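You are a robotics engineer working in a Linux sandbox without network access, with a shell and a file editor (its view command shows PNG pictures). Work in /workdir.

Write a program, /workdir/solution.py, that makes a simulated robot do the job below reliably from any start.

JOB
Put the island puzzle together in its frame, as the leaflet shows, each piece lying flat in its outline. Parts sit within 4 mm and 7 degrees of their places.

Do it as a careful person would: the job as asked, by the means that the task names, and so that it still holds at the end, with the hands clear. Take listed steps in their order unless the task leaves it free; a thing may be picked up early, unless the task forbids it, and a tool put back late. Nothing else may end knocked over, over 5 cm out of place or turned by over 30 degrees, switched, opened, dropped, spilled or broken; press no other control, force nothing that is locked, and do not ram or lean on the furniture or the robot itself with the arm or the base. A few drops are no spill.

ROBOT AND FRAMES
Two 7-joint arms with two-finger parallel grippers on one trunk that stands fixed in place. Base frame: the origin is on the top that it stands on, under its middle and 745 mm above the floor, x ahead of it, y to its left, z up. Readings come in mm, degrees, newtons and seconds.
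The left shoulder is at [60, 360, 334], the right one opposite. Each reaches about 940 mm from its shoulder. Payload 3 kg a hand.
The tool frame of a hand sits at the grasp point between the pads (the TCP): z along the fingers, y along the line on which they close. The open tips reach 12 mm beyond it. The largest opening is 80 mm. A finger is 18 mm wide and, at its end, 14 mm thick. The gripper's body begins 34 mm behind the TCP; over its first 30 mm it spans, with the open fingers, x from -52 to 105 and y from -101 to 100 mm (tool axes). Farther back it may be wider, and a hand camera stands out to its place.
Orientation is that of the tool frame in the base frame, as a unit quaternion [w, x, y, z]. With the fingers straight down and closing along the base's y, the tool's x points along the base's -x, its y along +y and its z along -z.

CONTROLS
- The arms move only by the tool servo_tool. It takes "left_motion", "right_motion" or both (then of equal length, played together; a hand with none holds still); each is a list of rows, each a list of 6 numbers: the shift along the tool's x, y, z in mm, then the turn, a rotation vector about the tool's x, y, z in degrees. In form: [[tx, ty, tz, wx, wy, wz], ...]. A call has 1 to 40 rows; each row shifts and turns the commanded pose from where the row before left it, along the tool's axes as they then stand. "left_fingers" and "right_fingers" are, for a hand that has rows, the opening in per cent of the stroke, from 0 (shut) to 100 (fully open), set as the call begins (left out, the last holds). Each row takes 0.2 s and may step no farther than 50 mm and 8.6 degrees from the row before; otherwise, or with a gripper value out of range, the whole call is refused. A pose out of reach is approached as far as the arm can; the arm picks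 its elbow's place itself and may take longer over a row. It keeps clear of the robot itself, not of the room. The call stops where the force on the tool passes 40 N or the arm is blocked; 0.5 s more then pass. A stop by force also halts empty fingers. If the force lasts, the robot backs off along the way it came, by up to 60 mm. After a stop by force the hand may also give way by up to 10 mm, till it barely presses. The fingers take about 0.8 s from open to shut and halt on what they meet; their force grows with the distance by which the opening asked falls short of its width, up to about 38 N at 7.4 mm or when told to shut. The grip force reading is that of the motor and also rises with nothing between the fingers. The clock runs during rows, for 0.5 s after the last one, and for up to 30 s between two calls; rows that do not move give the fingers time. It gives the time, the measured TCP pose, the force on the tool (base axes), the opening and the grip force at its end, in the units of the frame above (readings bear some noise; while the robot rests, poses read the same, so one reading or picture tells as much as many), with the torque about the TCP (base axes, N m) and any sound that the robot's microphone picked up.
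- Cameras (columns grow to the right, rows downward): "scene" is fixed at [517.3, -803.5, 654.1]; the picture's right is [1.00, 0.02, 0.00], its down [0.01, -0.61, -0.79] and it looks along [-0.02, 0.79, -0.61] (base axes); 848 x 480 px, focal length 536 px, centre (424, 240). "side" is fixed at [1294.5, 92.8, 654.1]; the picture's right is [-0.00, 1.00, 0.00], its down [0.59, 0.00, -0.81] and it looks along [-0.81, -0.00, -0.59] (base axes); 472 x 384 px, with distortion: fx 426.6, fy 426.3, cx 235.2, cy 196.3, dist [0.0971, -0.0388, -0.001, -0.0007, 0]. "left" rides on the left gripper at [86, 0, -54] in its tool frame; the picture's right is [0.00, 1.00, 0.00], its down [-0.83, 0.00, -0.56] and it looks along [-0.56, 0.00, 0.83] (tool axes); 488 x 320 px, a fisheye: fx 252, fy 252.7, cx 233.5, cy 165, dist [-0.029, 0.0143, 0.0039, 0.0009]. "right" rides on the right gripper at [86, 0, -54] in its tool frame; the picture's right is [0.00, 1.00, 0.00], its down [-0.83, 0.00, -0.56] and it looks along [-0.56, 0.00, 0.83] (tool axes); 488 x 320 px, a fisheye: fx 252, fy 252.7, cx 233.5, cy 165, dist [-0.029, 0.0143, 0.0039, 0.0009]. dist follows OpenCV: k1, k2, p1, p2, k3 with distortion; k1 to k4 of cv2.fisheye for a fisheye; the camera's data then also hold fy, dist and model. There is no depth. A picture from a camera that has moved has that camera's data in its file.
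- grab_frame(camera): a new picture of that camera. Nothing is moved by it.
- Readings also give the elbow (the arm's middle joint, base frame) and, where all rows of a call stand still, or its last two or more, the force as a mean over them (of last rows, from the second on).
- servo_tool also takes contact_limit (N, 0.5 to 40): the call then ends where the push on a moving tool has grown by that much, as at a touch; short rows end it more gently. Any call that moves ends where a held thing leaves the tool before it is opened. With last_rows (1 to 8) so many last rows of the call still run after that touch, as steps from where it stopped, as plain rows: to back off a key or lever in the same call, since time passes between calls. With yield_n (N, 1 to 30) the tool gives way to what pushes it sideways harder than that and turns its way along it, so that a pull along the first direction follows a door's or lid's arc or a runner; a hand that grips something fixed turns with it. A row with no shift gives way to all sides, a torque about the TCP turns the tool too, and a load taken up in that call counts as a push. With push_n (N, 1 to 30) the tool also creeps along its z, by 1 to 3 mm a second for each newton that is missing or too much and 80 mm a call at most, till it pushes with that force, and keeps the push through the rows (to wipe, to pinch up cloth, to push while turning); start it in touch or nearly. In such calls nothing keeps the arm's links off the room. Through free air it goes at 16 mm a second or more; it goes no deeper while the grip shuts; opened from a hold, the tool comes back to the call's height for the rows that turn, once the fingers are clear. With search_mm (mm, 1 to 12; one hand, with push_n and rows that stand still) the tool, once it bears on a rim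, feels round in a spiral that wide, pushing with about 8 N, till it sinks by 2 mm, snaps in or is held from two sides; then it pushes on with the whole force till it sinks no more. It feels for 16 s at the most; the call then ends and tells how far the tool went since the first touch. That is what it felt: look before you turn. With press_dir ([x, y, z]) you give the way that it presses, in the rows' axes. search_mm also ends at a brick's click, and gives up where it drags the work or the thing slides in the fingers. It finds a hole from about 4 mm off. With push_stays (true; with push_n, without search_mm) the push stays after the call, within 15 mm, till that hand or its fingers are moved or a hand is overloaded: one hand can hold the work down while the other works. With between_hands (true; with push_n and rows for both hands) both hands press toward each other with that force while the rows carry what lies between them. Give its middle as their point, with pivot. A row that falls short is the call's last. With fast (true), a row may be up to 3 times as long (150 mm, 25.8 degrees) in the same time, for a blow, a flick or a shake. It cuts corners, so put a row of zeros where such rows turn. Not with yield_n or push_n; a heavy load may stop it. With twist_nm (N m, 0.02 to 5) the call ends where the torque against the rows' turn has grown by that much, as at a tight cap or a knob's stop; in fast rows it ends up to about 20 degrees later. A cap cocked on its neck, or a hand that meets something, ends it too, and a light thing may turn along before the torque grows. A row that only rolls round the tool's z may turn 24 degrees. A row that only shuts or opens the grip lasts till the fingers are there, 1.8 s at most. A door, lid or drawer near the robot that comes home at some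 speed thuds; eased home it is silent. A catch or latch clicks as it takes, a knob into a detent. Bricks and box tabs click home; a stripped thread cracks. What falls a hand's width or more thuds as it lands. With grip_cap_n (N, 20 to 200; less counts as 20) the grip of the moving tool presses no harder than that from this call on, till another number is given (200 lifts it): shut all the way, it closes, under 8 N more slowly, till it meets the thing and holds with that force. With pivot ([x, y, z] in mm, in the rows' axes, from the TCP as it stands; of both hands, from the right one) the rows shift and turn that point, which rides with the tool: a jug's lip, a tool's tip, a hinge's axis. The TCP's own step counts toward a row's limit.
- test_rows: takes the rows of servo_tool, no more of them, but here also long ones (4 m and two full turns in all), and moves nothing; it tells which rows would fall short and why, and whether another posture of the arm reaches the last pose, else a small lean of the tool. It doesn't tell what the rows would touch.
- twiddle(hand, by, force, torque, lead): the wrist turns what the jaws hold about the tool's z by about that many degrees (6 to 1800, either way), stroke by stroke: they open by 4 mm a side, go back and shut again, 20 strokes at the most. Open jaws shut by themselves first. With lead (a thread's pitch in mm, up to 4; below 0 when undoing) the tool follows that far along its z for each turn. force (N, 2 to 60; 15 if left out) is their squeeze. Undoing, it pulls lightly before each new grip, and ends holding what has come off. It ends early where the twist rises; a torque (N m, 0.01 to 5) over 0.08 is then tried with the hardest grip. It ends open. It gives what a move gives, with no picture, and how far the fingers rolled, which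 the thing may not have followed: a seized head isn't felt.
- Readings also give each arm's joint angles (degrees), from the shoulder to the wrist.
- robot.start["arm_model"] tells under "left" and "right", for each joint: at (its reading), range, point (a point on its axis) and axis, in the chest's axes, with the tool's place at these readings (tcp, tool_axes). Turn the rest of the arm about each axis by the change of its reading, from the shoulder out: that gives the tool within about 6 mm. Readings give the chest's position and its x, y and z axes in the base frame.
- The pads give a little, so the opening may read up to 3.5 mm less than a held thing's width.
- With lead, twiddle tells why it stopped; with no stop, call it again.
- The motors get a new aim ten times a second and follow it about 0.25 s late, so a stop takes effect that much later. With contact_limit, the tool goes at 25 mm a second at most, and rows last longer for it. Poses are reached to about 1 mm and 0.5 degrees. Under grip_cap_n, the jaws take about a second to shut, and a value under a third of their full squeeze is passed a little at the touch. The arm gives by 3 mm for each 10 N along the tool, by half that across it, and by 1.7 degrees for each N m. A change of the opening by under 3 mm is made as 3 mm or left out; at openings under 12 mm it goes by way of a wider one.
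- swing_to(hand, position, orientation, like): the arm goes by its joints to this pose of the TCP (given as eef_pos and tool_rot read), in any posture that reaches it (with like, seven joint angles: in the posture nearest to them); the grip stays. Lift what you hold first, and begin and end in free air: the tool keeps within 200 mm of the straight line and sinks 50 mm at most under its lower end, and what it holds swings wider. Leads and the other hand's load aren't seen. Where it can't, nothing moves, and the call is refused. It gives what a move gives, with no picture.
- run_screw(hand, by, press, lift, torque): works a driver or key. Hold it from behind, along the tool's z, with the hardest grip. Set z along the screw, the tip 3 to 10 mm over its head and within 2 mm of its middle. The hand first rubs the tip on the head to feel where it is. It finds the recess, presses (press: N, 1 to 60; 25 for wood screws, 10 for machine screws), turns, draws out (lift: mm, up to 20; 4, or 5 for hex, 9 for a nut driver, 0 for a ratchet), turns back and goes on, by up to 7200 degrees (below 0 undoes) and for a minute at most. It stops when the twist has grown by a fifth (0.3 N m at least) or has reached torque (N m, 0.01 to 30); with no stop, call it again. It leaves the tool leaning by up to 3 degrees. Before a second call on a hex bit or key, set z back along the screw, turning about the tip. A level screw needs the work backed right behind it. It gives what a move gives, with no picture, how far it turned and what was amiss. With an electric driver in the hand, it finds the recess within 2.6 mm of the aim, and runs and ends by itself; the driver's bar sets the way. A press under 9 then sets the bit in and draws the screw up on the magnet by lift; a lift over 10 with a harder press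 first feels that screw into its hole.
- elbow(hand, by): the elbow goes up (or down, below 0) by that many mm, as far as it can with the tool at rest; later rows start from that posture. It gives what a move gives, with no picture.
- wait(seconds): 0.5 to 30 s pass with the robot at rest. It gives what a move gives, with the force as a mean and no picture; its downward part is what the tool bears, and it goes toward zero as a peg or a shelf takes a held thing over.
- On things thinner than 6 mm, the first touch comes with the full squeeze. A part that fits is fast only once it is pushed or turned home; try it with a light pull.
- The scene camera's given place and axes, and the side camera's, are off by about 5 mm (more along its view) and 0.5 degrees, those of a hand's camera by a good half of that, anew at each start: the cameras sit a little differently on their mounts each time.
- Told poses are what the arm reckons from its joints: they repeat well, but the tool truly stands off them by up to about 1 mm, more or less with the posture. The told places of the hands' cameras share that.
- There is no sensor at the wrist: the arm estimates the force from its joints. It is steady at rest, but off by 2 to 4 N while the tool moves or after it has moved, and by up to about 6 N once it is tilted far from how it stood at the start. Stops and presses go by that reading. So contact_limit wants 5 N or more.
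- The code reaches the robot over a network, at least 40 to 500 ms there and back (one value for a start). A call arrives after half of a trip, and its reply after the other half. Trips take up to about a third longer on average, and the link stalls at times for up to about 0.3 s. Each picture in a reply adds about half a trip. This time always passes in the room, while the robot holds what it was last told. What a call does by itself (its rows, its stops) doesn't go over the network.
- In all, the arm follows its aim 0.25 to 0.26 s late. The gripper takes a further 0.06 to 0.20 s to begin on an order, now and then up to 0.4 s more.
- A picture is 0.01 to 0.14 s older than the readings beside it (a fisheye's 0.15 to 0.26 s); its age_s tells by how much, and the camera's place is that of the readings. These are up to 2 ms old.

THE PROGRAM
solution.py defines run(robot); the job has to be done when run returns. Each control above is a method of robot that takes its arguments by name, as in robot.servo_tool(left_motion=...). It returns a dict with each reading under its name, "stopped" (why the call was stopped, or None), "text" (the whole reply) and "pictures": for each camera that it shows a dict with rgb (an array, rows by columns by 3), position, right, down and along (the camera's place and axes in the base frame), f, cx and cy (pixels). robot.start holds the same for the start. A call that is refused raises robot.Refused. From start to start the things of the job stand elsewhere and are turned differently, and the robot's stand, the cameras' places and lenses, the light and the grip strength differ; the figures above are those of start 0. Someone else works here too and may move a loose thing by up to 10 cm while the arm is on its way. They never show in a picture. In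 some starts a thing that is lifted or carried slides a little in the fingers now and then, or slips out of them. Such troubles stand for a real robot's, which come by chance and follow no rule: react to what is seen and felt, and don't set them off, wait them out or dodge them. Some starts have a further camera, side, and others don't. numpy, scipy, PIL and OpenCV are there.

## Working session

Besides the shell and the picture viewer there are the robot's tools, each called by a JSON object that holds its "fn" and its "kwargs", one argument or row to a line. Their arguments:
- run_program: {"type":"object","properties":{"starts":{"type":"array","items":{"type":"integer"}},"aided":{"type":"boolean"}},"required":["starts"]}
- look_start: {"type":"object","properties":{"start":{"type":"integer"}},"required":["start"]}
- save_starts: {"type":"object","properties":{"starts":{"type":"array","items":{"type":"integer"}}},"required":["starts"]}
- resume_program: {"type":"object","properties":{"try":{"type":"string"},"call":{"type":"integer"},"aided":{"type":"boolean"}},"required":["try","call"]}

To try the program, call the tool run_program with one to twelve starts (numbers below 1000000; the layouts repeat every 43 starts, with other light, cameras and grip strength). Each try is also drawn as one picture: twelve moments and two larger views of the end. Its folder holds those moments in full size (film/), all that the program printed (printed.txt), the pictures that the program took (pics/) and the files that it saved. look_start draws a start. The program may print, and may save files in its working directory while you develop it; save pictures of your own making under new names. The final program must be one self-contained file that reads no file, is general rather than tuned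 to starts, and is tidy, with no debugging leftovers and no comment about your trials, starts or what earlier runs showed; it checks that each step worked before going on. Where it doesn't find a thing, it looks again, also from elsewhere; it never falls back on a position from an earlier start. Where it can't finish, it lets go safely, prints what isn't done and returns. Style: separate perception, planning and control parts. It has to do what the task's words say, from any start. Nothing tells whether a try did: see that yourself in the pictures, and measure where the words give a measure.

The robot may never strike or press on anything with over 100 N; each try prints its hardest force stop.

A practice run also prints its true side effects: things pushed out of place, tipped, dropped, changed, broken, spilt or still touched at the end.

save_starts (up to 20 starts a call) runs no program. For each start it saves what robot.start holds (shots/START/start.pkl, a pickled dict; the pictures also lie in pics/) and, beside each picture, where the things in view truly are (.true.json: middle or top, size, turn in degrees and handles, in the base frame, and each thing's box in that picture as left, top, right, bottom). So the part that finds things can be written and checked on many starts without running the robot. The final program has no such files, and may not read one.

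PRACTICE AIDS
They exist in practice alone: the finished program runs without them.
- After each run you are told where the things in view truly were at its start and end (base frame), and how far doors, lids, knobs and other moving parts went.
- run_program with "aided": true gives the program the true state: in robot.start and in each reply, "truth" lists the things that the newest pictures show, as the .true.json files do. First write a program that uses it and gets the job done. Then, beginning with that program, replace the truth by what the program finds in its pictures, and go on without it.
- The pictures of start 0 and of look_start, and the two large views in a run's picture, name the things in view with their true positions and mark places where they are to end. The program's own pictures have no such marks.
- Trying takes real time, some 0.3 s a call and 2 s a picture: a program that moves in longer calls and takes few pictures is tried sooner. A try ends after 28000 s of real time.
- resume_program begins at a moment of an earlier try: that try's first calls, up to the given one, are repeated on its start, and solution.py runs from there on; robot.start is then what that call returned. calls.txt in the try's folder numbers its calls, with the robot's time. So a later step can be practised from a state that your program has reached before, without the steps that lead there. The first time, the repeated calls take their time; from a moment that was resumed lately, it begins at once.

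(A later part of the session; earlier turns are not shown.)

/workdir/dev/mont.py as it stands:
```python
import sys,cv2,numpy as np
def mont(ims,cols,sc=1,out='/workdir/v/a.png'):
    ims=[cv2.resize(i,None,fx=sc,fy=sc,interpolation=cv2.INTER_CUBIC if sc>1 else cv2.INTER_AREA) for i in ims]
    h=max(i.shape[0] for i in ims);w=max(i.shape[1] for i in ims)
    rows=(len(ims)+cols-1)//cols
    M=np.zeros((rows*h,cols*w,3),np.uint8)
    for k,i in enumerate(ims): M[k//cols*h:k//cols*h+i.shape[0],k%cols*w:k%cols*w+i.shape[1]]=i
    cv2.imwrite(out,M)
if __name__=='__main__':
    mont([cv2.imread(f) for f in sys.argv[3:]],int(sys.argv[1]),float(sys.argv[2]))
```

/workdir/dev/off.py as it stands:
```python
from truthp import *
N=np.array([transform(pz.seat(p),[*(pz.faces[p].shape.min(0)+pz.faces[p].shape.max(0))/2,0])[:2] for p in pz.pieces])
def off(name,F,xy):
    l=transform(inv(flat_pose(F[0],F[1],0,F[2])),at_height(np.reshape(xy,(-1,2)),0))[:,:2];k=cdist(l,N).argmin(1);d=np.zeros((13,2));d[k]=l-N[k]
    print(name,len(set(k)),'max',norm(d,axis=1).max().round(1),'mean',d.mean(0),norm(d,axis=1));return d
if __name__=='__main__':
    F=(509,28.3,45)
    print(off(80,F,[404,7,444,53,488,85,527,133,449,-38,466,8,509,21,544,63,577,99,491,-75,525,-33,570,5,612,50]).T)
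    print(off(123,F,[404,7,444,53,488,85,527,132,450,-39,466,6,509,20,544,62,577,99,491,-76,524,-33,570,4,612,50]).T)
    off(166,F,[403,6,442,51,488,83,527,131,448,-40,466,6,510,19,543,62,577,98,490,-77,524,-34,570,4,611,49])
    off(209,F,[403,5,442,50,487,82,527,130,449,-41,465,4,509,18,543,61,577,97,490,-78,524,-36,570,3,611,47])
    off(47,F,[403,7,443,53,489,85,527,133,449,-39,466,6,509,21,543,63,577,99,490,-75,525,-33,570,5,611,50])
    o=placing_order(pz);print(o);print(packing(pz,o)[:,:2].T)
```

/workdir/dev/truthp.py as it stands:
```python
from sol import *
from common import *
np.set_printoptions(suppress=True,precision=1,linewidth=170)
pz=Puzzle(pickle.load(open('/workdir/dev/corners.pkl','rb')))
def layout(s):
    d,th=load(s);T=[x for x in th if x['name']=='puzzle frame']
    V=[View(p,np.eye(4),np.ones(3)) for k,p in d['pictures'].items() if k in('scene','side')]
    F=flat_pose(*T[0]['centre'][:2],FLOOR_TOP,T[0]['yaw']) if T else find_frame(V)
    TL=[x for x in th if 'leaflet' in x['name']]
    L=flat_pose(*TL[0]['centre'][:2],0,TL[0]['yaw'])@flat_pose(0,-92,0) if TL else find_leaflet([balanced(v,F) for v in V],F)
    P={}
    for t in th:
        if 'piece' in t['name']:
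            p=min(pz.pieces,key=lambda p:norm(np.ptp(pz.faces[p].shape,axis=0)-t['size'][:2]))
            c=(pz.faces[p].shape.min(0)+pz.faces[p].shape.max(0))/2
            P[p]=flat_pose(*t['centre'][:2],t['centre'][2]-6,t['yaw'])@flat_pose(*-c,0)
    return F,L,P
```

{"fn": "run_program", "kwargs": {
  "starts": [2617,4863,7173,9456,11738,13983,16286,18543,20827,23132,25399,27649]
}}

```text
start 2617: the program ran to its end; ended at 816 s after 396 calls; force stops 0; side effects: none; picture: runs/019_start2617/film.png
truly, at the start (base frame, mm): puzzle piece middle [597.0, 230.0, 23.0], turned 25.0 degrees; puzzle piece middle [333.0, -359.0, 23.0], turned 14.0 degrees; puzzle piece middle [308.0, -58.0, 23.0], turned 69.0 degrees; puzzle piece middle [780.0, 204.0, 23.0], turned 140.0 degrees; puzzle piece middle [465.0, -210.0, 23.0], turned -9.0 degrees; puzzle piece middle [363.0, -231.0, 23.0], turned 88.0 degrees; puzzle piece middle [691.0, 251.0, 23.0], turned 71.0 degrees; puzzle piece middle [920.0, 229.0, 21.0], turned 12.0 degrees; puzzle piece middle [189.0, -176.0, 23.0], turned 92.0 degrees; puzzle piece middle [795.0, 312.0, 23.0], turned 108.0 degrees; puzzle piece middle [282.0, -157.0, 23.0], turned 117.0 degrees; puzzle piece middle [224.0, -308.0, 20.0], turned -132.0 degrees; puzzle piece middle [744.0, 77.0, 23.0], turned 53.0 degrees; red work board middle [527.0, 10.0, 5.0], turned 45.0 degrees; puzzle frame middle [509.0, 28.0, 15.0], turned 45.0 degrees; island puzzle leaflet middle [233.0, 192.0, 133.0], turned 34.0 degrees
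truly, at the end (base frame, mm): puzzle piece middle [404.0, 6.0, 28.0], turned 45.0 degrees; puzzle piece middle [443.0, 52.0, 28.0], turned 45.0 degrees; puzzle piece middle [488.0, 84.0, 28.0], turned 45.0 degrees; puzzle piece middle [527.0, 132.0, 28.0], turned 45.0 degrees; puzzle piece middle [450.0, -40.0, 28.0], turned 45.0 degrees; puzzle piece middle [466.0, 6.0, 28.0], turned 45.0 degrees; puzzle piece middle [510.0, 19.0, 28.0], turned 45.0 degrees; puzzle piece middle [544.0, 63.0, 28.0], turned 45.0 degrees; puzzle piece middle [577.0, 99.0, 28.0], turned 45.0 degrees; puzzle piece middle [492.0, -76.0, 28.0], turned 45.0 degrees; puzzle piece middle [525.0, -34.0, 28.0], turned 45.0 degrees; puzzle piece middle [571.0, 5.0, 28.0], turned 45.0 degrees; puzzle piece middle [612.0, 50.0, 28.0], turned 45.0 degrees
The puzzle is complete.

start 4863: the program ran to its end; ended at 690 s after 379 calls; force stops 0; side effects: none; picture: runs/019_start4863/film.png
truly, at the start (base frame, mm): puzzle piece middle [585.0, 265.0, 23.0], turned -19.0 degrees; puzzle piece middle [330.0, -389.0, 23.0], turned 180.0 degrees; puzzle piece middle [308.0, -58.0, 23.0], turned 69.0 degrees; puzzle piece middle [669.0, 151.0, 23.0], turned 11.0 degrees; puzzle piece middle [520.0, -223.0, 23.0], turned -1.0 degrees; puzzle piece middle [363.0, -231.0, 23.0], turned 88.0 degrees; puzzle piece middle [718.0, 282.0, 23.0], turned -48.0 degrees; puzzle piece middle [830.0, 322.0, 21.0], turned -118.0 degrees; puzzle piece middle [189.0, -176.0, 23.0], turned 92.0 degrees; puzzle piece middle [769.0, 181.0, 23.0], turned 52.0 degrees; puzzle piece middle [282.0, -157.0, 23.0], turned 117.0 degrees; puzzle piece middle [382.0, -129.0, 23.0], turned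 1.0 degrees; puzzle piece middle [900.0, 210.0, 23.0], turned 157.0 degrees; red work board middle [527.0, 10.0, 5.0], turned 45.0 degrees; puzzle frame middle [509.0, 28.0, 15.0], turned 45.0 degrees; island puzzle leaflet middle [240.0, 207.0, 133.0], turned 34.0 degrees
truly, at the end (base frame, mm): puzzle piece middle [403.0, 7.0, 28.0], turned 45.0 degrees; puzzle piece middle [443.0, 52.0, 28.0], turned 45.0 degrees; puzzle piece middle [488.0, 84.0, 28.0], turned 45.0 degrees; puzzle piece middle [527.0, 132.0, 28.0], turned 45.0 degrees; puzzle piece middle [449.0, -39.0, 28.0], turned 45.0 degrees; puzzle piece middle [466.0, 7.0, 28.0], turned 45.0 degrees; puzzle piece middle [509.0, 20.0, 28.0], turned 45.0 degrees; puzzle piece middle [543.0, 63.0, 28.0], turned 44.0 degrees; puzzle piece middle [576.0, 99.0, 28.0], turned 45.0 degrees; puzzle piece middle [490.0, -76.0, 28.0], turned 45.0 degrees; puzzle piece middle [524.0, -33.0, 28.0], turned 45.0 degrees; puzzle piece middle [570.0, 5.0, 28.0], turned 45.0 degrees; puzzle piece middle [611.0, 50.0, 28.0], turned 45.0 degrees
The puzzle is complete.

start 7173: the program ran to its end; ended at 701 s after 388 calls; force stops 0; side effects: none; picture: runs/019_start7173/film.png
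truly, at the start (base frame, mm): puzzle piece middle [526.0, 230.0, 23.0], turned 25.0 degrees; puzzle piece middle [253.0, -399.0, 21.0], turned -146.0 degrees; puzzle piece middle [238.0, -58.0, 23.0], turned 69.0 degrees; puzzle piece middle [598.0, 315.0, 23.0], turned 108.0 degrees; puzzle piece middle [476.0, -168.0, 23.0], turned 41.0 degrees; puzzle piece middle [292.0, -231.0, 23.0], turned 88.0 degrees; puzzle piece middle [764.0, 314.0, 21.0], turned -27.0 degrees; puzzle piece middle [819.0, 201.0, 23.0], turned 68.0 degrees; puzzle piece middle [110.0, -144.0, 23.0], turned 132.0 degrees; puzzle piece middle [630.0, 180.0, 23.0], turned -134.0 degrees; puzzle piece middle [211.0, -157.0, 23.0], turned 117.0 degrees; puzzle piece middle [182.0, -303.0, 23.0], turned 148.0 degrees; puzzle piece middle [703.0, 78.0, 23.0], turned -136.0 degrees; red work board middle [456.0, 11.0, 5.0], turned 45.0 degrees; puzzle frame middle [438.0, 28.0, 15.0], turned 45.0 degrees; island puzzle leaflet middle [285.0, 238.0, 133.0], turned 45.0 degrees
truly, at the end (base frame, mm): puzzle piece middle [333.0, 7.0, 28.0], turned 45.0 degrees; puzzle piece middle [373.0, 53.0, 28.0], turned 45.0 degrees; puzzle piece middle [417.0, 84.0, 28.0], turned 45.0 degrees; puzzle piece middle [455.0, 132.0, 28.0], turned 45.0 degrees; puzzle piece middle [378.0, -39.0, 28.0], turned 45.0 degrees; puzzle piece middle [395.0, 6.0, 28.0], turned 45.0 degrees; puzzle piece middle [438.0, 20.0, 28.0], turned 45.0 degrees; puzzle piece middle [473.0, 63.0, 28.0], turned 45.0 degrees; puzzle piece middle [506.0, 99.0, 28.0], turned 45.0 degrees; puzzle piece middle [420.0, -76.0, 28.0], turned 45.0 degrees; puzzle piece middle [454.0, -33.0, 28.0], turned 45.0 degrees; puzzle piece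 middle [499.0, 5.0, 28.0], turned 45.0 degrees; puzzle piece middle [541.0, 50.0, 28.0], turned 45.0 degrees
The puzzle is complete.

start 9456: the program ran to its end; ended at 861 s after 447 calls; force stops 0; side effects: none; picture: runs/019_start9456/film.png
truly, at the start (base frame, mm): puzzle piece middle [583.0, 332.0, 23.0], turned 6.0 degrees; puzzle piece middle [232.0, -318.0, 14.0], turned -129.0 degrees; puzzle piece middle [308.0, 13.0, 23.0], turned 69.0 degrees; puzzle piece middle [662.0, 255.0, 23.0], turned 70.0 degrees; puzzle piece middle [494.0, -181.0, 23.0], turned -17.0 degrees; puzzle piece middle [581.0, -81.0, 23.0], turned -87.0 degrees; puzzle piece middle [682.0, 411.0, 23.0], turned 138.0 degrees; puzzle piece middle [886.0, 310.0, 23.0], turned -110.0 degrees; puzzle piece middle [164.0, -74.0, 23.0], turned -59.0 degrees; puzzle piece middle [816.0, 385.0, 23.0], turned 40.0 degrees; puzzle piece middle [282.0, -86.0, 23.0], turned 117.0 degrees; puzzle piece middle [377.0, -153.0, 23.0], turned -91.0 degrees; puzzle piece middle [773.0, 150.0, 23.0], turned -3.0 degrees; island puzzle leaflet middle [271.0, 301.0, 133.0], turned 40.0 degrees
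truly, at the end (base frame, mm): puzzle piece middle [403.0, 77.0, 28.0], turned 45.0 degrees; puzzle piece middle [443.0, 123.0, 28.0], turned 45.0 degrees; puzzle piece middle [488.0, 155.0, 28.0], turned 45.0 degrees; puzzle piece middle [527.0, 203.0, 28.0], turned 45.0 degrees; puzzle piece middle [449.0, 32.0, 28.0], turned 45.0 degrees; puzzle piece middle [466.0, 77.0, 28.0], turned 45.0 degrees; puzzle piece middle [509.0, 91.0, 28.0], turned 45.0 degrees; puzzle piece middle [543.0, 134.0, 28.0], turned 45.0 degrees; puzzle piece middle [577.0, 170.0, 28.0], turned 45.0 degrees; puzzle piece middle [491.0, -5.0, 28.0], turned 45.0 degrees; puzzle piece middle [524.0, 37.0, 28.0], turned 45.0 degrees; puzzle piece middle [569.0, 76.0, 28.0], turned 45.0 degrees; puzzle piece middle [612.0, 120.0, 28.0], turned 45.0 degrees
Piece 2: it did not arrive with the hand.
Piece 12: it did not arrive with the hand.
Piece 5: it did not arrive with the hand.
Piece 6: it did not arrive with the hand.
The puzzle is complete.

start 11738: the program ran to its end; ended at 684 s after 364 calls; force stops 0; side effects: none; picture: runs/019_start11738/film.png
truly, at the start (base frame, mm): puzzle piece middle [562.0, 265.0, 23.0], turned 25.0 degrees; puzzle piece middle [272.0, -368.0, 18.0], turned -118.0 degrees; puzzle piece middle [273.0, -23.0, 23.0], turned 69.0 degrees; puzzle piece middle [634.0, 186.0, 23.0], turned 11.0 degrees; puzzle piece middle [205.0, -232.0, 23.0], turned 7.0 degrees; puzzle piece middle [328.0, -195.0, 23.0], turned 88.0 degrees; puzzle piece middle [656.0, 286.0, 23.0], turned 71.0 degrees; puzzle piece middle [855.0, 229.0, 23.0], turned -152.0 degrees; puzzle piece middle [112.0, -110.0, 23.0], turned -44.0 degrees; puzzle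 piece middle [785.0, 149.0, 23.0], turned -23.0 degrees; puzzle piece middle [246.0, -121.0, 23.0], turned 117.0 degrees; puzzle piece middle [561.0, -79.0, 23.0], turned 70.0 degrees; puzzle piece middle [777.0, 353.0, 23.0], turned 136.0 degrees; red work board middle [491.0, 46.0, 5.0], turned 45.0 degrees; puzzle frame middle [474.0, 64.0, 15.0], turned 45.0 degrees; island puzzle leaflet middle [240.0, 229.0, 133.0], turned 35.0 degrees
truly, at the end (base frame, mm): puzzle piece middle [368.0, 42.0, 28.0], turned 45.0 degrees; puzzle piece middle [408.0, 88.0, 28.0], turned 45.0 degrees; puzzle piece middle [452.0, 119.0, 28.0], turned 45.0 degrees; puzzle piece middle [492.0, 167.0, 28.0], turned 45.0 degrees; puzzle piece middle [414.0, -4.0, 28.0], turned 45.0 degrees; puzzle piece middle [430.0, 41.0, 28.0], turned 45.0 degrees; puzzle piece middle [474.0, 55.0, 28.0], turned 45.0 degrees; puzzle piece middle [508.0, 98.0, 28.0], turned 45.0 degrees; puzzle piece middle [541.0, 134.0, 28.0], turned 45.0 degrees; puzzle piece middle [455.0, -40.0, 28.0], turned 45.0 degrees; puzzle piece middle [489.0, 2.0, 28.0], turned 45.0 degrees; puzzle piece middle [534.0, 40.0, 28.0], turned 45.0 degrees; puzzle piece middle [576.0, 85.0, 28.0], turned 45.0 degrees
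The puzzle is complete.

start 13983: the program ran to its end; ended at 790 s after 439 calls; force stops 0; side effects: none; picture: runs/019_start13983/film.png
truly, at the start (base frame, mm): puzzle piece middle [597.0, 230.0, 23.0], turned 25.0 degrees; puzzle piece middle [333.0, -386.0, 23.0], turned -153.0 degrees; puzzle piece middle [308.0, -58.0, 23.0], turned 69.0 degrees; puzzle piece middle [669.0, 151.0, 23.0], turned 11.0 degrees; puzzle piece middle [700.0, -35.0, 23.0], turned 51.0 degrees; puzzle piece middle [194.0, -311.0, 14.0], turned 42.0 degrees; puzzle piece middle [691.0, 349.0, 23.0], turned -27.0 degrees; puzzle piece middle [868.0, 287.0, 21.0], turned -51.0 degrees; puzzle piece middle [189.0, -176.0, 23.0], turned 93.0 degrees; puzzle piece middle [813.0, 177.0, 23.0], turned -122.0 degrees; puzzle piece middle [282.0, -156.0, 23.0], turned 117.0 degrees; puzzle piece middle [382.0, -129.0, 23.0], turned 1.0 degrees; puzzle piece middle [744.0, 77.0, 23.0], turned 53.0 degrees; island puzzle leaflet middle [337.0, 276.0, 133.0], turned 42.0 degrees; red work board middle [527.0, 11.0, 5.0], turned 45.0 degrees; puzzle frame middle [509.0, 28.0, 15.0], turned 45.0 degrees
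truly, at the end (base frame, mm): puzzle piece middle [403.0, 7.0, 28.0], turned 45.0 degrees; puzzle piece middle [443.0, 54.0, 28.0], turned 45.0 degrees; puzzle piece middle [487.0, 85.0, 28.0], turned 45.0 degrees; puzzle piece middle [526.0, 133.0, 28.0], turned 45.0 degrees; puzzle piece middle [448.0, -38.0, 28.0], turned 45.0 degrees; puzzle piece middle [465.0, 7.0, 28.0], turned 45.0 degrees; puzzle piece middle [508.0, 21.0, 28.0], turned 45.0 degrees; puzzle piece middle [543.0, 63.0, 28.0], turned 45.0 degrees; puzzle piece middle [576.0, 99.0, 28.0], turned 45.0 degrees; puzzle piece middle [490.0, -75.0, 28.0], turned 45.0 degrees; puzzle piece middle [523.0, -33.0, 28.0], turned 45.0 degrees; puzzle piece middle [569.0, 5.0, 28.0], turned 45.0 degrees; puzzle piece middle [611.0, 50.0, 28.0], turned 45.0 degrees
The puzzle is complete.

start 16286: the program ran to its end; ended at 695 s after 369 calls; force stops 0; side effects: none; picture: runs/019_start16286/film.png
truly, at the start (base frame, mm): puzzle piece middle [531.0, 249.0, 23.0], turned -21.0 degrees; puzzle piece middle [209.0, -378.0, 18.0], turned -122.0 degrees; puzzle piece middle [281.0, -84.0, 23.0], turned 43.0 degrees; puzzle piece middle [598.0, 151.0, 23.0], turned 11.0 degrees; puzzle piece middle [394.0, -210.0, 23.0], turned -9.0 degrees; puzzle piece middle [318.0, -319.0, 23.0], turned 121.0 degrees; puzzle piece middle [600.0, 336.0, 23.0], turned -124.0 degrees; puzzle piece middle [825.0, 216.0, 23.0], turned 75.0 degrees; puzzle piece middle [119.0, -176.0, 23.0], turned 92.0 degrees; puzzle piece middle [650.0, 235.0, 23.0], turned -41.0 degrees; puzzle piece middle [211.0, -157.0, 23.0], turned 117.0 degrees; puzzle piece middle [499.0, -148.0, 23.0], turned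 -24.0 degrees; puzzle piece middle [704.0, 104.0, 23.0], turned 97.0 degrees; red work board middle [456.0, 11.0, 5.0], turned 45.0 degrees; puzzle frame middle [438.0, 28.0, 15.0], turned 45.0 degrees; island puzzle leaflet middle [255.0, 233.0, 133.0], turned 43.0 degrees
truly, at the end (base frame, mm): puzzle piece middle [333.0, 7.0, 28.0], turned 45.0 degrees; puzzle piece middle [372.0, 53.0, 28.0], turned 45.0 degrees; puzzle piece middle [417.0, 85.0, 28.0], turned 45.0 degrees; puzzle piece middle [456.0, 132.0, 28.0], turned 45.0 degrees; puzzle piece middle [378.0, -39.0, 28.0], turned 45.0 degrees; puzzle piece middle [395.0, 6.0, 28.0], turned 45.0 degrees; puzzle piece middle [438.0, 21.0, 28.0], turned 45.0 degrees; puzzle piece middle [472.0, 63.0, 28.0], turned 45.0 degrees; puzzle piece middle [506.0, 99.0, 28.0], turned 45.0 degrees; puzzle piece middle [420.0, -75.0, 28.0], turned 45.0 degrees; puzzle piece middle [454.0, -33.0, 28.0], turned 44.0 degrees; puzzle piece middle [499.0, 5.0, 28.0], turned 45.0 degrees; puzzle piece middle [541.0, 50.0, 28.0], turned 45.0 degrees
The puzzle is complete.

start 18543: the program ran to its end; ended at 700 s after 372 calls; force stops 0; side effects: none; picture: runs/019_start18543/film.png
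truly, at the start (base frame, mm): puzzle piece middle [597.0, 230.0, 23.0], turned 25.0 degrees; puzzle piece middle [332.0, -292.0, 23.0], turned 19.0 degrees; puzzle piece middle [308.0, -58.0, 23.0], turned 69.0 degrees; puzzle piece middle [803.0, 324.0, 23.0], turned -79.0 degrees; puzzle piece middle [462.0, -254.0, 23.0], turned -6.0 degrees; puzzle piece middle [595.0, -129.0, 23.0], turned -17.0 degrees; puzzle piece middle [687.0, 279.0, 23.0], turned 124.0 degrees; puzzle piece middle [846.0, 240.0, 23.0], turned -44.0 degrees; puzzle piece middle [89.0, -69.0, 14.0], turned -45.0 degrees; puzzle piece middle [769.0, 181.0, 23.0], turned 52.0 degrees; puzzle piece middle [254.0, -205.0, 23.0], turned 22.0 degrees; puzzle piece middle [382.0, -129.0, 23.0], turned 1.0 degrees; puzzle piece middle [744.0, 77.0, 23.0], turned 53.0 degrees; red work board middle [527.0, 10.0, 5.0], turned 45.0 degrees; puzzle frame middle [509.0, 28.0, 15.0], turned 45.0 degrees; island puzzle leaflet middle [266.0, 256.0, 133.0], turned 38.0 degrees
truly, at the end (base frame, mm): puzzle piece middle [403.0, 7.0, 28.0], turned 45.0 degrees; puzzle piece middle [443.0, 53.0, 28.0], turned 45.0 degrees; puzzle piece middle [488.0, 85.0, 28.0], turned 45.0 degrees; puzzle piece middle [527.0, 133.0, 28.0], turned 45.0 degrees; puzzle piece middle [449.0, -39.0, 28.0], turned 45.0 degrees; puzzle piece middle [466.0, 7.0, 28.0], turned 45.0 degrees; puzzle piece middle [510.0, 20.0, 28.0], turned 45.0 degrees; puzzle piece middle [543.0, 63.0, 28.0], turned 45.0 degrees; puzzle piece middle [576.0, 99.0, 28.0], turned 45.0 degrees; puzzle piece middle [490.0, -75.0, 28.0], turned 45.0 degrees; puzzle piece middle [524.0, -33.0, 28.0], turned 45.0 degrees; puzzle piece middle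 [570.0, 5.0, 28.0], turned 45.0 degrees; puzzle piece middle [611.0, 50.0, 28.0], turned 45.0 degrees
The puzzle is complete.

start 20827: the program ran to its end; ended at 722 s after 376 calls; force stops 0; side effects: none; picture: runs/019_start20827/film.png
truly, at the start (base frame, mm): puzzle piece middle [438.0, 282.0, 23.0], turned -57.0 degrees; puzzle piece middle [573.0, -107.0, 23.0], turned -160.0 degrees; puzzle piece middle [479.0, -115.0, 23.0], turned 179.0 degrees; puzzle piece middle [566.0, 280.0, 23.0], turned 56.0 degrees; puzzle piece middle [677.0, -120.0, 23.0], turned 36.0 degrees; puzzle piece middle [615.0, -397.0, 14.0], turned 4.0 degrees; puzzle piece middle [513.0, 409.0, 23.0], turned 87.0 degrees; puzzle piece middle [570.0, 513.0, 21.0], turned 178.0 degrees; puzzle piece middle [409.0, -296.0, 23.0], turned 142.0 degrees; puzzle piece middle [682.0, 460.0, 23.0], turned -105.0 degrees; puzzle piece middle [513.0, -255.0, 23.0], turned -21.0 degrees; puzzle piece middle [726.0, 3.0, 23.0], turned -117.0 degrees; puzzle piece middle [679.0, 306.0, 23.0], turned 92.0 degrees; puzzle frame middle [540.0, 80.0, 15.0], turned 90.0 degrees; red work board middle [565.0, 80.0, 5.0], turned 90.0 degrees; red t-shirt middle [540.0, 786.0, 28.0], its own corners (two of the hem, then the upper outer ends) [[603.0, 768.0, 2.0], [574.0, 855.0, 2.0], [544.0, 882.0, 1.0], [584.0, 704.0, 1.0]], the middle of its top edge [440.0, 807.0, 2.0], 20% lying open
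truly, at the end (base frame, mm): puzzle piece middle [481.0, -10.0, 28.0], turned 90.0 degrees; puzzle piece middle [477.0, 50.0, 28.0], turned 90.0 degrees; puzzle piece middle [486.0, 105.0, 28.0], turned 90.0 degrees; puzzle piece middle [481.0, 166.0, 28.0], turned 90.0 degrees; puzzle piece middle [546.0, -10.0, 28.0], turned 90.0 degrees; puzzle piece middle [526.0, 33.0, 28.0], turned 89.0 degrees; puzzle piece middle [547.0, 74.0, 28.0], turned 90.0 degrees; puzzle piece middle [541.0, 128.0, 28.0], turned 89.0 degrees; puzzle piece middle [539.0, 177.0, 28.0], turned 90.0 degrees; puzzle piece middle [601.0, -7.0, 28.0], turned 90.0 degrees; puzzle piece middle [595.0, 47.0, 28.0], turned 90.0 degrees; puzzle piece middle [601.0, 106.0, 28.0], turned 90.0 degrees; puzzle piece middle [598.0, 167.0, 28.0], turned 90.0 degrees
The puzzle is complete.

start 23132: the program ran to its end; ended at 698 s after 369 calls; force stops 0; side effects: none; picture: runs/019_start23132/film.png
truly, at the start (base frame, mm): puzzle piece middle [459.0, 185.0, 23.0], turned 70.0 degrees; puzzle piece middle [634.0, -360.0, 23.0], turned 151.0 degrees; puzzle piece middle [414.0, -279.0, 23.0], turned -82.0 degrees; puzzle piece middle [566.0, 180.0, 23.0], turned 56.0 degrees; puzzle piece middle [725.0, 49.0, 23.0], turned 144.0 degrees; puzzle piece middle [562.0, -514.0, 14.0], turned -86.0 degrees; puzzle piece middle [504.0, 343.0, 23.0], turned -34.0 degrees; puzzle piece middle [672.0, 348.0, 23.0], turned 92.0 degrees; puzzle piece middle [417.0, -392.0, 23.0], turned 13.0 degrees; puzzle piece middle [615.0, 272.0, 23.0], turned 97.0 degrees; puzzle piece middle [510.0, -311.0, 23.0], turned 162.0 degrees; puzzle piece middle [630.0, -226.0, 23.0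], turned 110.0 degrees; puzzle piece middle [671.0, 181.0, 23.0], turned 98.0 degrees; puzzle frame middle [540.0, -20.0, 15.0], turned 90.0 degrees; red work board middle [565.0, -20.0, 5.0], turned 90.0 degrees; red t-shirt middle [540.0, 686.0, 28.0], its own corners (two of the hem, then the upper outer ends) [[603.0, 668.0, 2.0], [574.0, 755.0, 2.0], [544.0, 782.0, 1.0], [584.0, 604.0, 1.0]], the middle of its top edge [440.0, 707.0, 2.0], 20% lying open
truly, at the end (base frame, mm): puzzle piece middle [480.0, -110.0, 28.0], turned 90.0 degrees; puzzle piece middle [476.0, -50.0, 28.0], turned 90.0 degrees; puzzle piece middle [485.0, 4.0, 28.0], turned 90.0 degrees; puzzle piece middle [479.0, 66.0, 28.0], turned 90.0 degrees; puzzle piece middle [544.0, -110.0, 28.0], turned 90.0 degrees; puzzle piece middle [524.0, -66.0, 28.0], turned 90.0 degrees; puzzle piece middle [545.0, -26.0, 28.0], turned 90.0 degrees; puzzle piece middle [540.0, 28.0, 28.0], turned 90.0 degrees; puzzle piece middle [538.0, 77.0, 28.0], turned 90.0 degrees; puzzle piece middle [600.0, -107.0, 28.0], turned 90.0 degrees; puzzle piece middle [594.0, -53.0, 28.0], turned 90.0 degrees; puzzle piece middle [599.0, 6.0, 28.0], turned 90.0 degrees; puzzle piece middle [597.0, 67.0, 28.0], turned 90.0 degrees
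The puzzle is complete.

start 25399: the program ran to its end; ended at 674 s after 383 calls; force stops 0; side effects: none; picture: runs/019_start25399/film.png
truly, at the start (base frame, mm): puzzle piece middle [390.0, 50.0, 23.0], turned 22.0 degrees; puzzle piece middle [674.0, -618.0, 19.0], turned 155.0 degrees; puzzle piece middle [409.0, -373.0, 23.0], turned 114.0 degrees; puzzle piece middle [516.0, 30.0, 23.0], turned 56.0 degrees; puzzle piece middle [668.0, -227.0, 23.0], turned 111.0 degrees; puzzle piece middle [530.0, -597.0, 23.0], turned -3.0 degrees; puzzle piece middle [509.0, 233.0, 23.0], turned -160.0 degrees; puzzle piece middle [622.0, 198.0, 23.0], turned 92.0 degrees; puzzle piece middle [408.0, -541.0, 23.0], turned 138.0 degrees; puzzle piece middle [565.0, 122.0, 23.0], turned 97.0 degrees; puzzle piece middle [460.0, -461.0, 23.0], turned 162.0 degrees; puzzle piece middle [675.0, -387.0, 23.0], turned -60.0 degrees; puzzle piece middle [621.0, 31.0, 23.0], turned 98.0 degrees; puzzle frame middle [490.0, -170.0, 15.0], turned 90.0 degrees; red work board middle [515.0, -170.0, 5.0], turned 90.0 degrees; island puzzle leaflet middle [201.0, -63.0, 133.0], turned 87.0 degrees
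truly, at the end (base frame, mm): puzzle piece middle [431.0, -260.0, 28.0], turned 90.0 degrees; puzzle piece middle [426.0, -200.0, 28.0], turned 90.0 degrees; puzzle piece middle [435.0, -146.0, 28.0], turned 90.0 degrees; puzzle piece middle [429.0, -85.0, 28.0], turned 90.0 degrees; puzzle piece middle [495.0, -260.0, 28.0], turned 90.0 degrees; puzzle piece middle [475.0, -217.0, 28.0], turned 90.0 degrees; puzzle piece middle [496.0, -176.0, 28.0], turned 90.0 degrees; puzzle piece middle [489.0, -122.0, 28.0], turned 90.0 degrees; puzzle piece middle [488.0, -73.0, 28.0], turned 90.0 degrees; puzzle piece middle [551.0, -257.0, 28.0], turned 90.0 degrees; puzzle piece middle [545.0, -204.0, 28.0], turned 90.0 degrees; puzzle piece middle [550.0, -144.0, 28.0], turned 90.0 degrees; puzzle piece middle [547.0, -83.0, 28.0], turned 90.0 degrees
Piece 5: it did not arrive with the hand.
The puzzle is complete.

start 27649: the program ran to its end; ended at 611 s after 344 calls; force stops 0; side effects: none; picture: runs/019_start27649/film.png
truly, at the start (base frame, mm): puzzle piece middle [526.0, 230.0, 23.0], turned 25.0 degrees; puzzle piece middle [306.0, -356.0, 23.0], turned -67.0 degrees; puzzle piece middle [163.0, -62.0, 23.0], turned -24.0 degrees; puzzle piece middle [761.0, 309.0, 23.0], turned -151.0 degrees; puzzle piece middle [186.0, -275.0, 23.0], turned -118.0 degrees; puzzle piece middle [553.0, -110.0, 23.0], turned 36.0 degrees; puzzle piece middle [626.0, 299.0, 23.0], turned 123.0 degrees; puzzle piece middle [792.0, 195.0, 23.0], turned 47.0 degrees; puzzle piece middle [119.0, -176.0, 23.0], turned 92.0 degrees; puzzle piece middle [671.0, 216.0, 23.0], turned -128.0 degrees; puzzle piece middle [211.0, -157.0, 23.0],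 turned 117.0 degrees; puzzle piece middle [387.0, -228.0, 23.0], turned 112.0 degrees; puzzle piece middle [674.0, 77.0, 23.0], turned 53.0 degrees; red work board middle [456.0, 11.0, 5.0], turned 45.0 degrees; puzzle frame middle [438.0, 28.0, 15.0], turned 45.0 degrees; island puzzle leaflet middle [253.0, 242.0, 133.0], turned 50.0 degrees
truly, at the end (base frame, mm): puzzle piece middle [332.0, 6.0, 28.0], turned 45.0 degrees; puzzle piece middle [372.0, 52.0, 28.0], turned 45.0 degrees; puzzle piece middle [417.0, 83.0, 28.0], turned 45.0 degrees; puzzle piece middle [456.0, 131.0, 28.0], turned 45.0 degrees; puzzle piece middle [379.0, -40.0, 28.0], turned 45.0 degrees; puzzle piece middle [395.0, 5.0, 28.0], turned 45.0 degrees; puzzle piece middle [438.0, 19.0, 28.0], turned 45.0 degrees; puzzle piece middle [473.0, 62.0, 28.0], turned 45.0 degrees; puzzle piece middle [506.0, 98.0, 28.0], turned 45.0 degrees; puzzle piece middle [420.0, -76.0, 28.0], turned 45.0 degrees; puzzle piece middle [453.0, -34.0, 28.0], turned 45.0 degrees; puzzle piece middle [499.0, 4.0, 28.0], turned 45.0 degrees; puzzle piece middle [541.0, 49.0, 28.0], turned 45.0 degrees
The puzzle is complete.
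```

```bash
cd /workdir/dev && export OMP_NUM_THREADS=1 OPENBLAS_NUM_THREADS=1 && python3 - <<'E'
from off import *
from mont import mont
A=(509,28,45);B=(438,28,45)
off(2617,A,[404,6,443,52,488,84,527,132,450,-40,466,6,510,19,544,63,577,99,492,-76,525,-34,571,5,612,50])
off(4863,A,[403,7,443,52,488,84,527,132,449,-39,466,7,509,20,543,63,576,99,490,-76,524,-33,570,5,611,50])
off(7173,B,[333,7,373,53,417,84,455,132,378,-39,395,6,438,20,473,63,506,99,420,-76,454,-33,499,5,541,50])
off('9456 (frame not listed; place assumed)',(509,99,45),[403,77,443,123,488,155,527,203,449,32,466,77,509,91,543,134,577,170,491,-5,524,37,569,76,612,120])
off(11738,(474,64,45),[368,42,408,88,452,119,492,167,414,-4,430,41,474,55,508,98,541,134,455,-40,489,2,534,40,576,85])
off(13983,A,[403,7,443,54,487,85,526,133,448,-38,465,7,508,21,543,63,576,99,490,-75,523,-33,569,5,611,50])
off(16286,B,[333,7,372,53,417,85,456,132,378,-39,395,6,438,21,472,63,506,99,420,-75,454,-33,499,5,541,50])
off(18543,A,[403,7,443,53,488,85,527,133,449,-39,466,7,510,20,543,63,576,99,490,-75,524,-33,570,5,611,50])
off(20827,(540,80,90),[481,-10,477,50,486,105,481,166,546,-10,526,33,547,74,541,128,539,177,601,-7,595,47,601,106,598,167])
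off(23132,(540,-20,90),[480,-110,476,-50,485,4,479,66,544,-110,524,-66,545,-26,540,28,538,77,600,-107,594,-53,599,6,597,67])
off(25399,(490,-170,90),[431,-260,426,-200,435,-146,429,-85,495,-260,475,-217,496,-176,489,-122,488,-73,551,-257,545,-204,550,-144,547,-83])
off(27649,B,[332,6,372,52,417,83,456,131,379,-40,395,5,438,19,473,62,506,98,420,-76,453,-34,499,4,541,49])
ims=[]
for d in sorted(glob.glob('../runs/019_*')):
    im=cv2.imread(sorted(glob.glob(d+'/pics/*.png'))[-1]);cv2.putText(im,d[17:],(4,18),0,.6,(255,255,255),2);ims.append(im)
mont(ims,3)
E
cd ..; grep -v "s [a-z_]*$" runs/019_start9456/calls.txt runs/019_start25399/calls.txt | head; md5sum solution.py runs/019_start9456/solution.py; ls runs/019_start9456/pics/*.png | wc -l
```

```text
2617 13 max 1.9 mean [-0.2 -0.8] [1.4 1.3 0.7 1.7 1.6 0.1 1.2 0.2 1.4 1.9 0.2 1.1 1.8]
4863 13 max 1.5 mean [-0.5  0. ] [1.4 0.7 1.3 1.4 1.3 0.1 0.4 0.2 1.5 1.2 0.2 0.1 1. ]
7173 13 max 1.9 mean [-0.2 -0.3] [0.9 0.7 0.4 1.7 0.6 1.3 0.4 0.2 1.5 1.9 1.  1.1 1.8]
9456 (frame not listed; place assumed) 13 max 2.2 mean [-0.6 -0.3] [0.9 0.7 1.4 1.7 1.9 0.1 0.4 0.2 2.2 1.2 0.2 1.5 1.8]
11738 13 max 3.1 mean [-1.3 -0.4] [1.4 1.4 1.4 3.1 1.9 0.1 1.1 1.2 2.9 2.  0.8 1.1 1.9]
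13983 13 max 2.4 mean [-0.5  0.8] [1.  1.8 1.3 2.4 2.2 2.  1.7 1.3 2.2 1.2 1.5 0.1 1. ]
16286 13 max 1.8 mean [-0.1 -0.1] [0.1 0.7 0.4 1.7 0.6 1.  1.1 1.1 1.5 1.2 0.2 1.1 1.8]
18543 13 max 1.5 mean [-0.2  0.2] [1.  0.7 1.3 1.4 1.3 1.  0.6 1.1 1.5 1.2 1.2 0.1 1. ]
20827 13 max 3.1 mean [-1.  -1.2] [1.6 1.1 0.8 2.7 1.9 0.7 1.2 0.7 3.1 3.  1.7 1.7 2.9]
23132 13 max 2.4 mean [-1.   0.1] [1.4 1.5 1.3 2.2 1.7 0.6 1.1 0.7 2.4 2.1 0.3 0.8 1.9]
25399 13 max 2.8 mean [-1.2 -0.3] [1.6 0.8 0.8 2.7 2.8 0.6 0.6 0.7 2.6 1.3 1.2 0.8 1.9]
27649 13 max 2.6 mean [-0.9 -0.9] [0.9 1.3 1.4 2.4 1.9 0.1 1.1 1.  2.5 2.6 0.8 1.5 2.4]
9b0c912ba1bc9d040824584b8ea0ed93  solution.py
9b0c912ba1bc9d040824584b8ea0ed93  runs/019_start9456/solution.py
122
```

View /workdir/v/a.png

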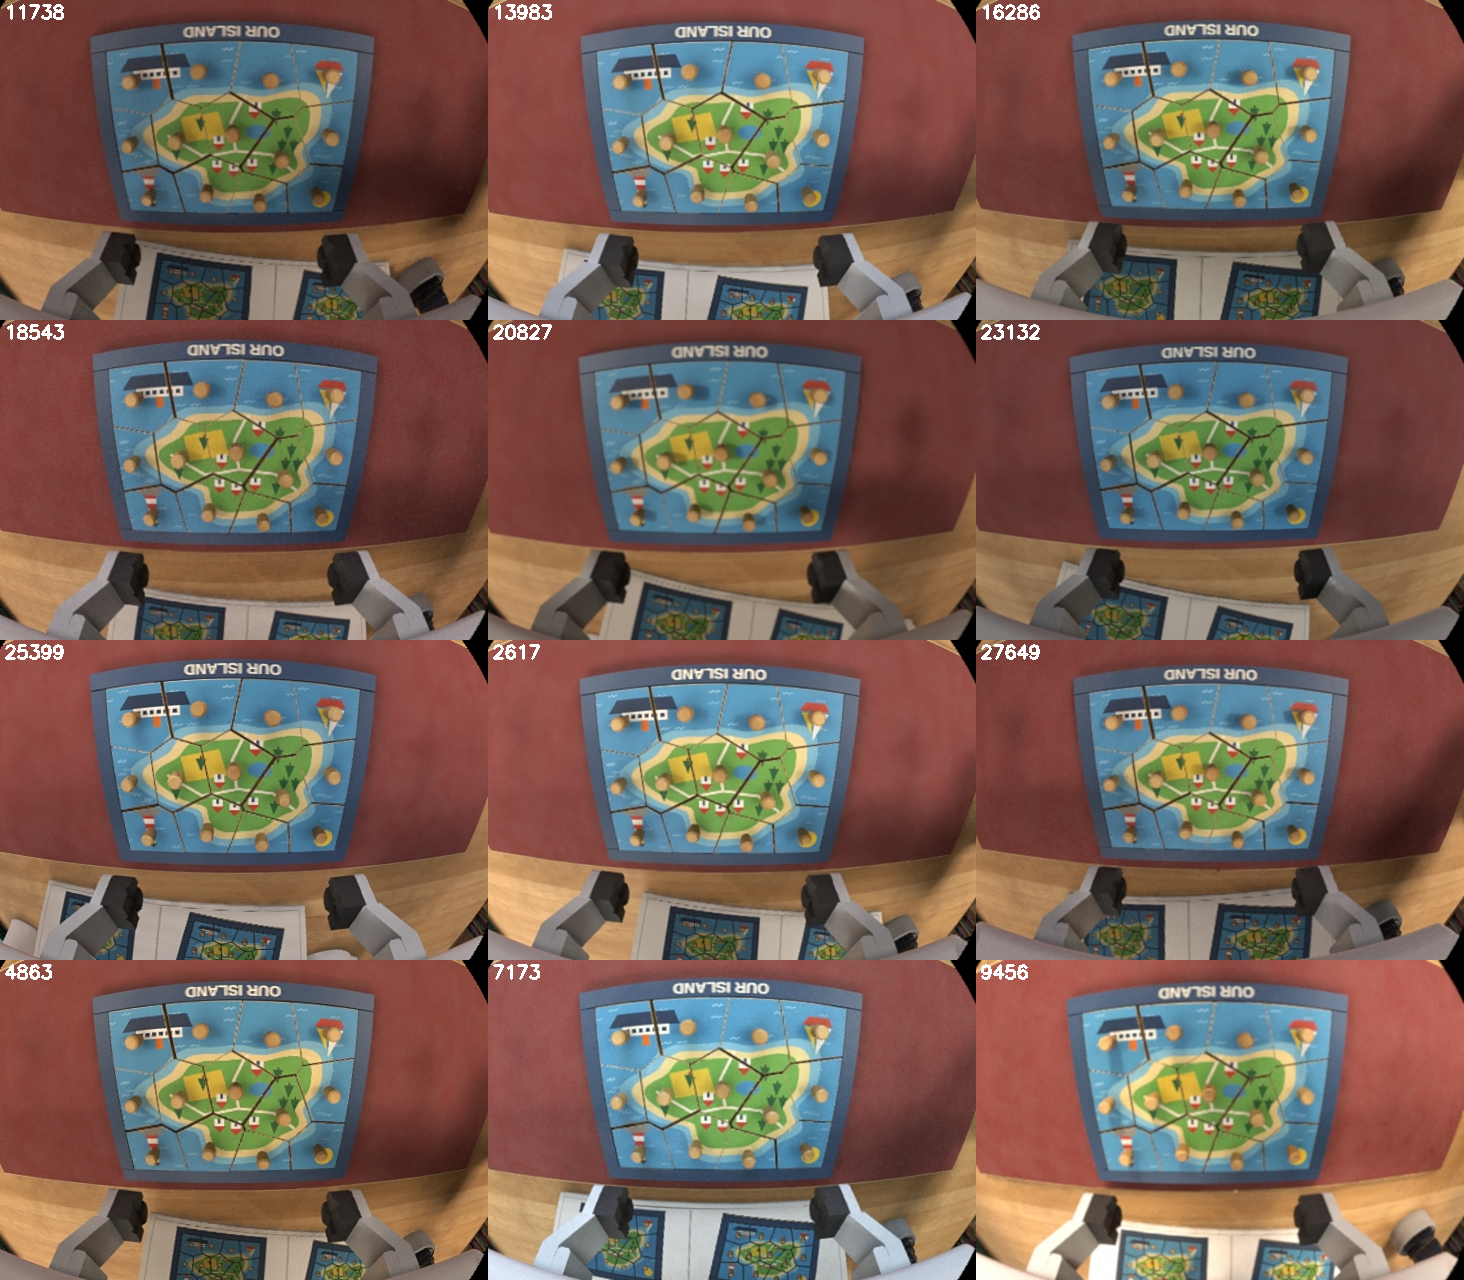

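View /workdir/runs/019_start9456/film.png

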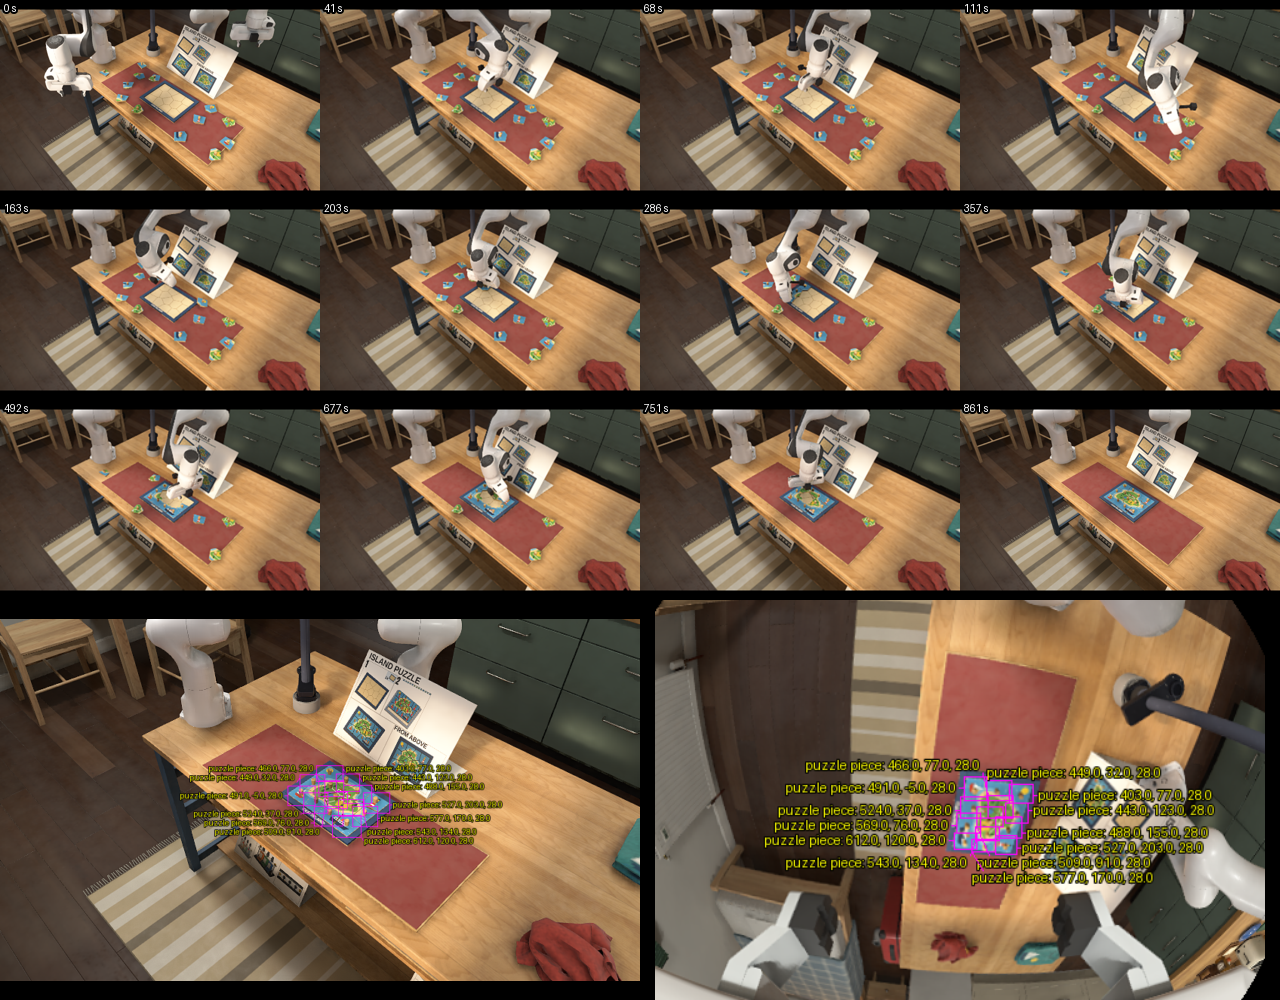

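```bash
cd /workdir && md5sum solution.py && wc -l solution.py && python3 -m py_compile solution.py && echo compiled && echo '--- file access / truth ---' && grep -nE "open\(|pickle|imread|imwrite|np\.load|np\.save|truth|\.true\.json" solution.py; echo '--- imports ---'; grep -nE "^(import|from) " solution.py; echo '--- dirs ---'; ls; ls -d */019* 2>/dev/null | head -20
```

```text
9b0c912ba1bc9d040824584b8ea0ed93  solution.py
1943 solution.py
compiled
--- file access / truth ---
--- imports ---
9:from collections import Counter
10:from contextlib import suppress
11:from dataclasses import dataclass, replace
12:from functools import cached_property
13:from itertools import combinations, product
15:import cv2
16:import numpy as np
17:from numpy.linalg import inv, norm
18:from scipy import fft, ndimage
19:from scipy.optimize import least_squares, linprog
20:from scipy.sparse.csgraph import dijkstra
21:from scipy.spatial import KDTree
22:from scipy.spatial.distance import cdist
23:from scipy.spatial.transform import Rotation
--- dirs ---
__pycache__
bak
dev
pics
runs
shots
solution.py
src
start0
v
runs/019_start11738
runs/019_start13983
runs/019_start16286
runs/019_start18543
runs/019_start20827
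runs/019_start23132
runs/019_start25399
runs/019_start2617
runs/019_start27649
runs/019_start4863
runs/019_start7173
runs/019_start9456
```

```bash
cd /workdir && for f in $(find . -path '*019*' -name printed.txt | sort); do echo "== $f"; cat "$f" | cut -c1-200 | tail -25; done
```

```text
== ./runs/019_start11738/printed.txt
The puzzle is complete.
== ./runs/019_start13983/printed.txt
The puzzle is complete.
== ./runs/019_start16286/printed.txt
The puzzle is complete.
== ./runs/019_start18543/printed.txt
The puzzle is complete.
== ./runs/019_start20827/printed.txt
The puzzle is complete.
== ./runs/019_start23132/printed.txt
The puzzle is complete.
== ./runs/019_start25399/printed.txt
Piece 5: it did not arrive with the hand.
The puzzle is complete.
== ./runs/019_start2617/printed.txt
The puzzle is complete.
== ./runs/019_start27649/printed.txt
The puzzle is complete.
== ./runs/019_start4863/printed.txt
The puzzle is complete.
== ./runs/019_start7173/printed.txt
The puzzle is complete.
== ./runs/019_start9456/printed.txt
Piece 2: it did not arrive with the hand.
Piece 12: it did not arrive with the hand.
Piece 5: it did not arrive with the hand.
Piece 6: it did not arrive with the hand.
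The puzzle is complete.
```

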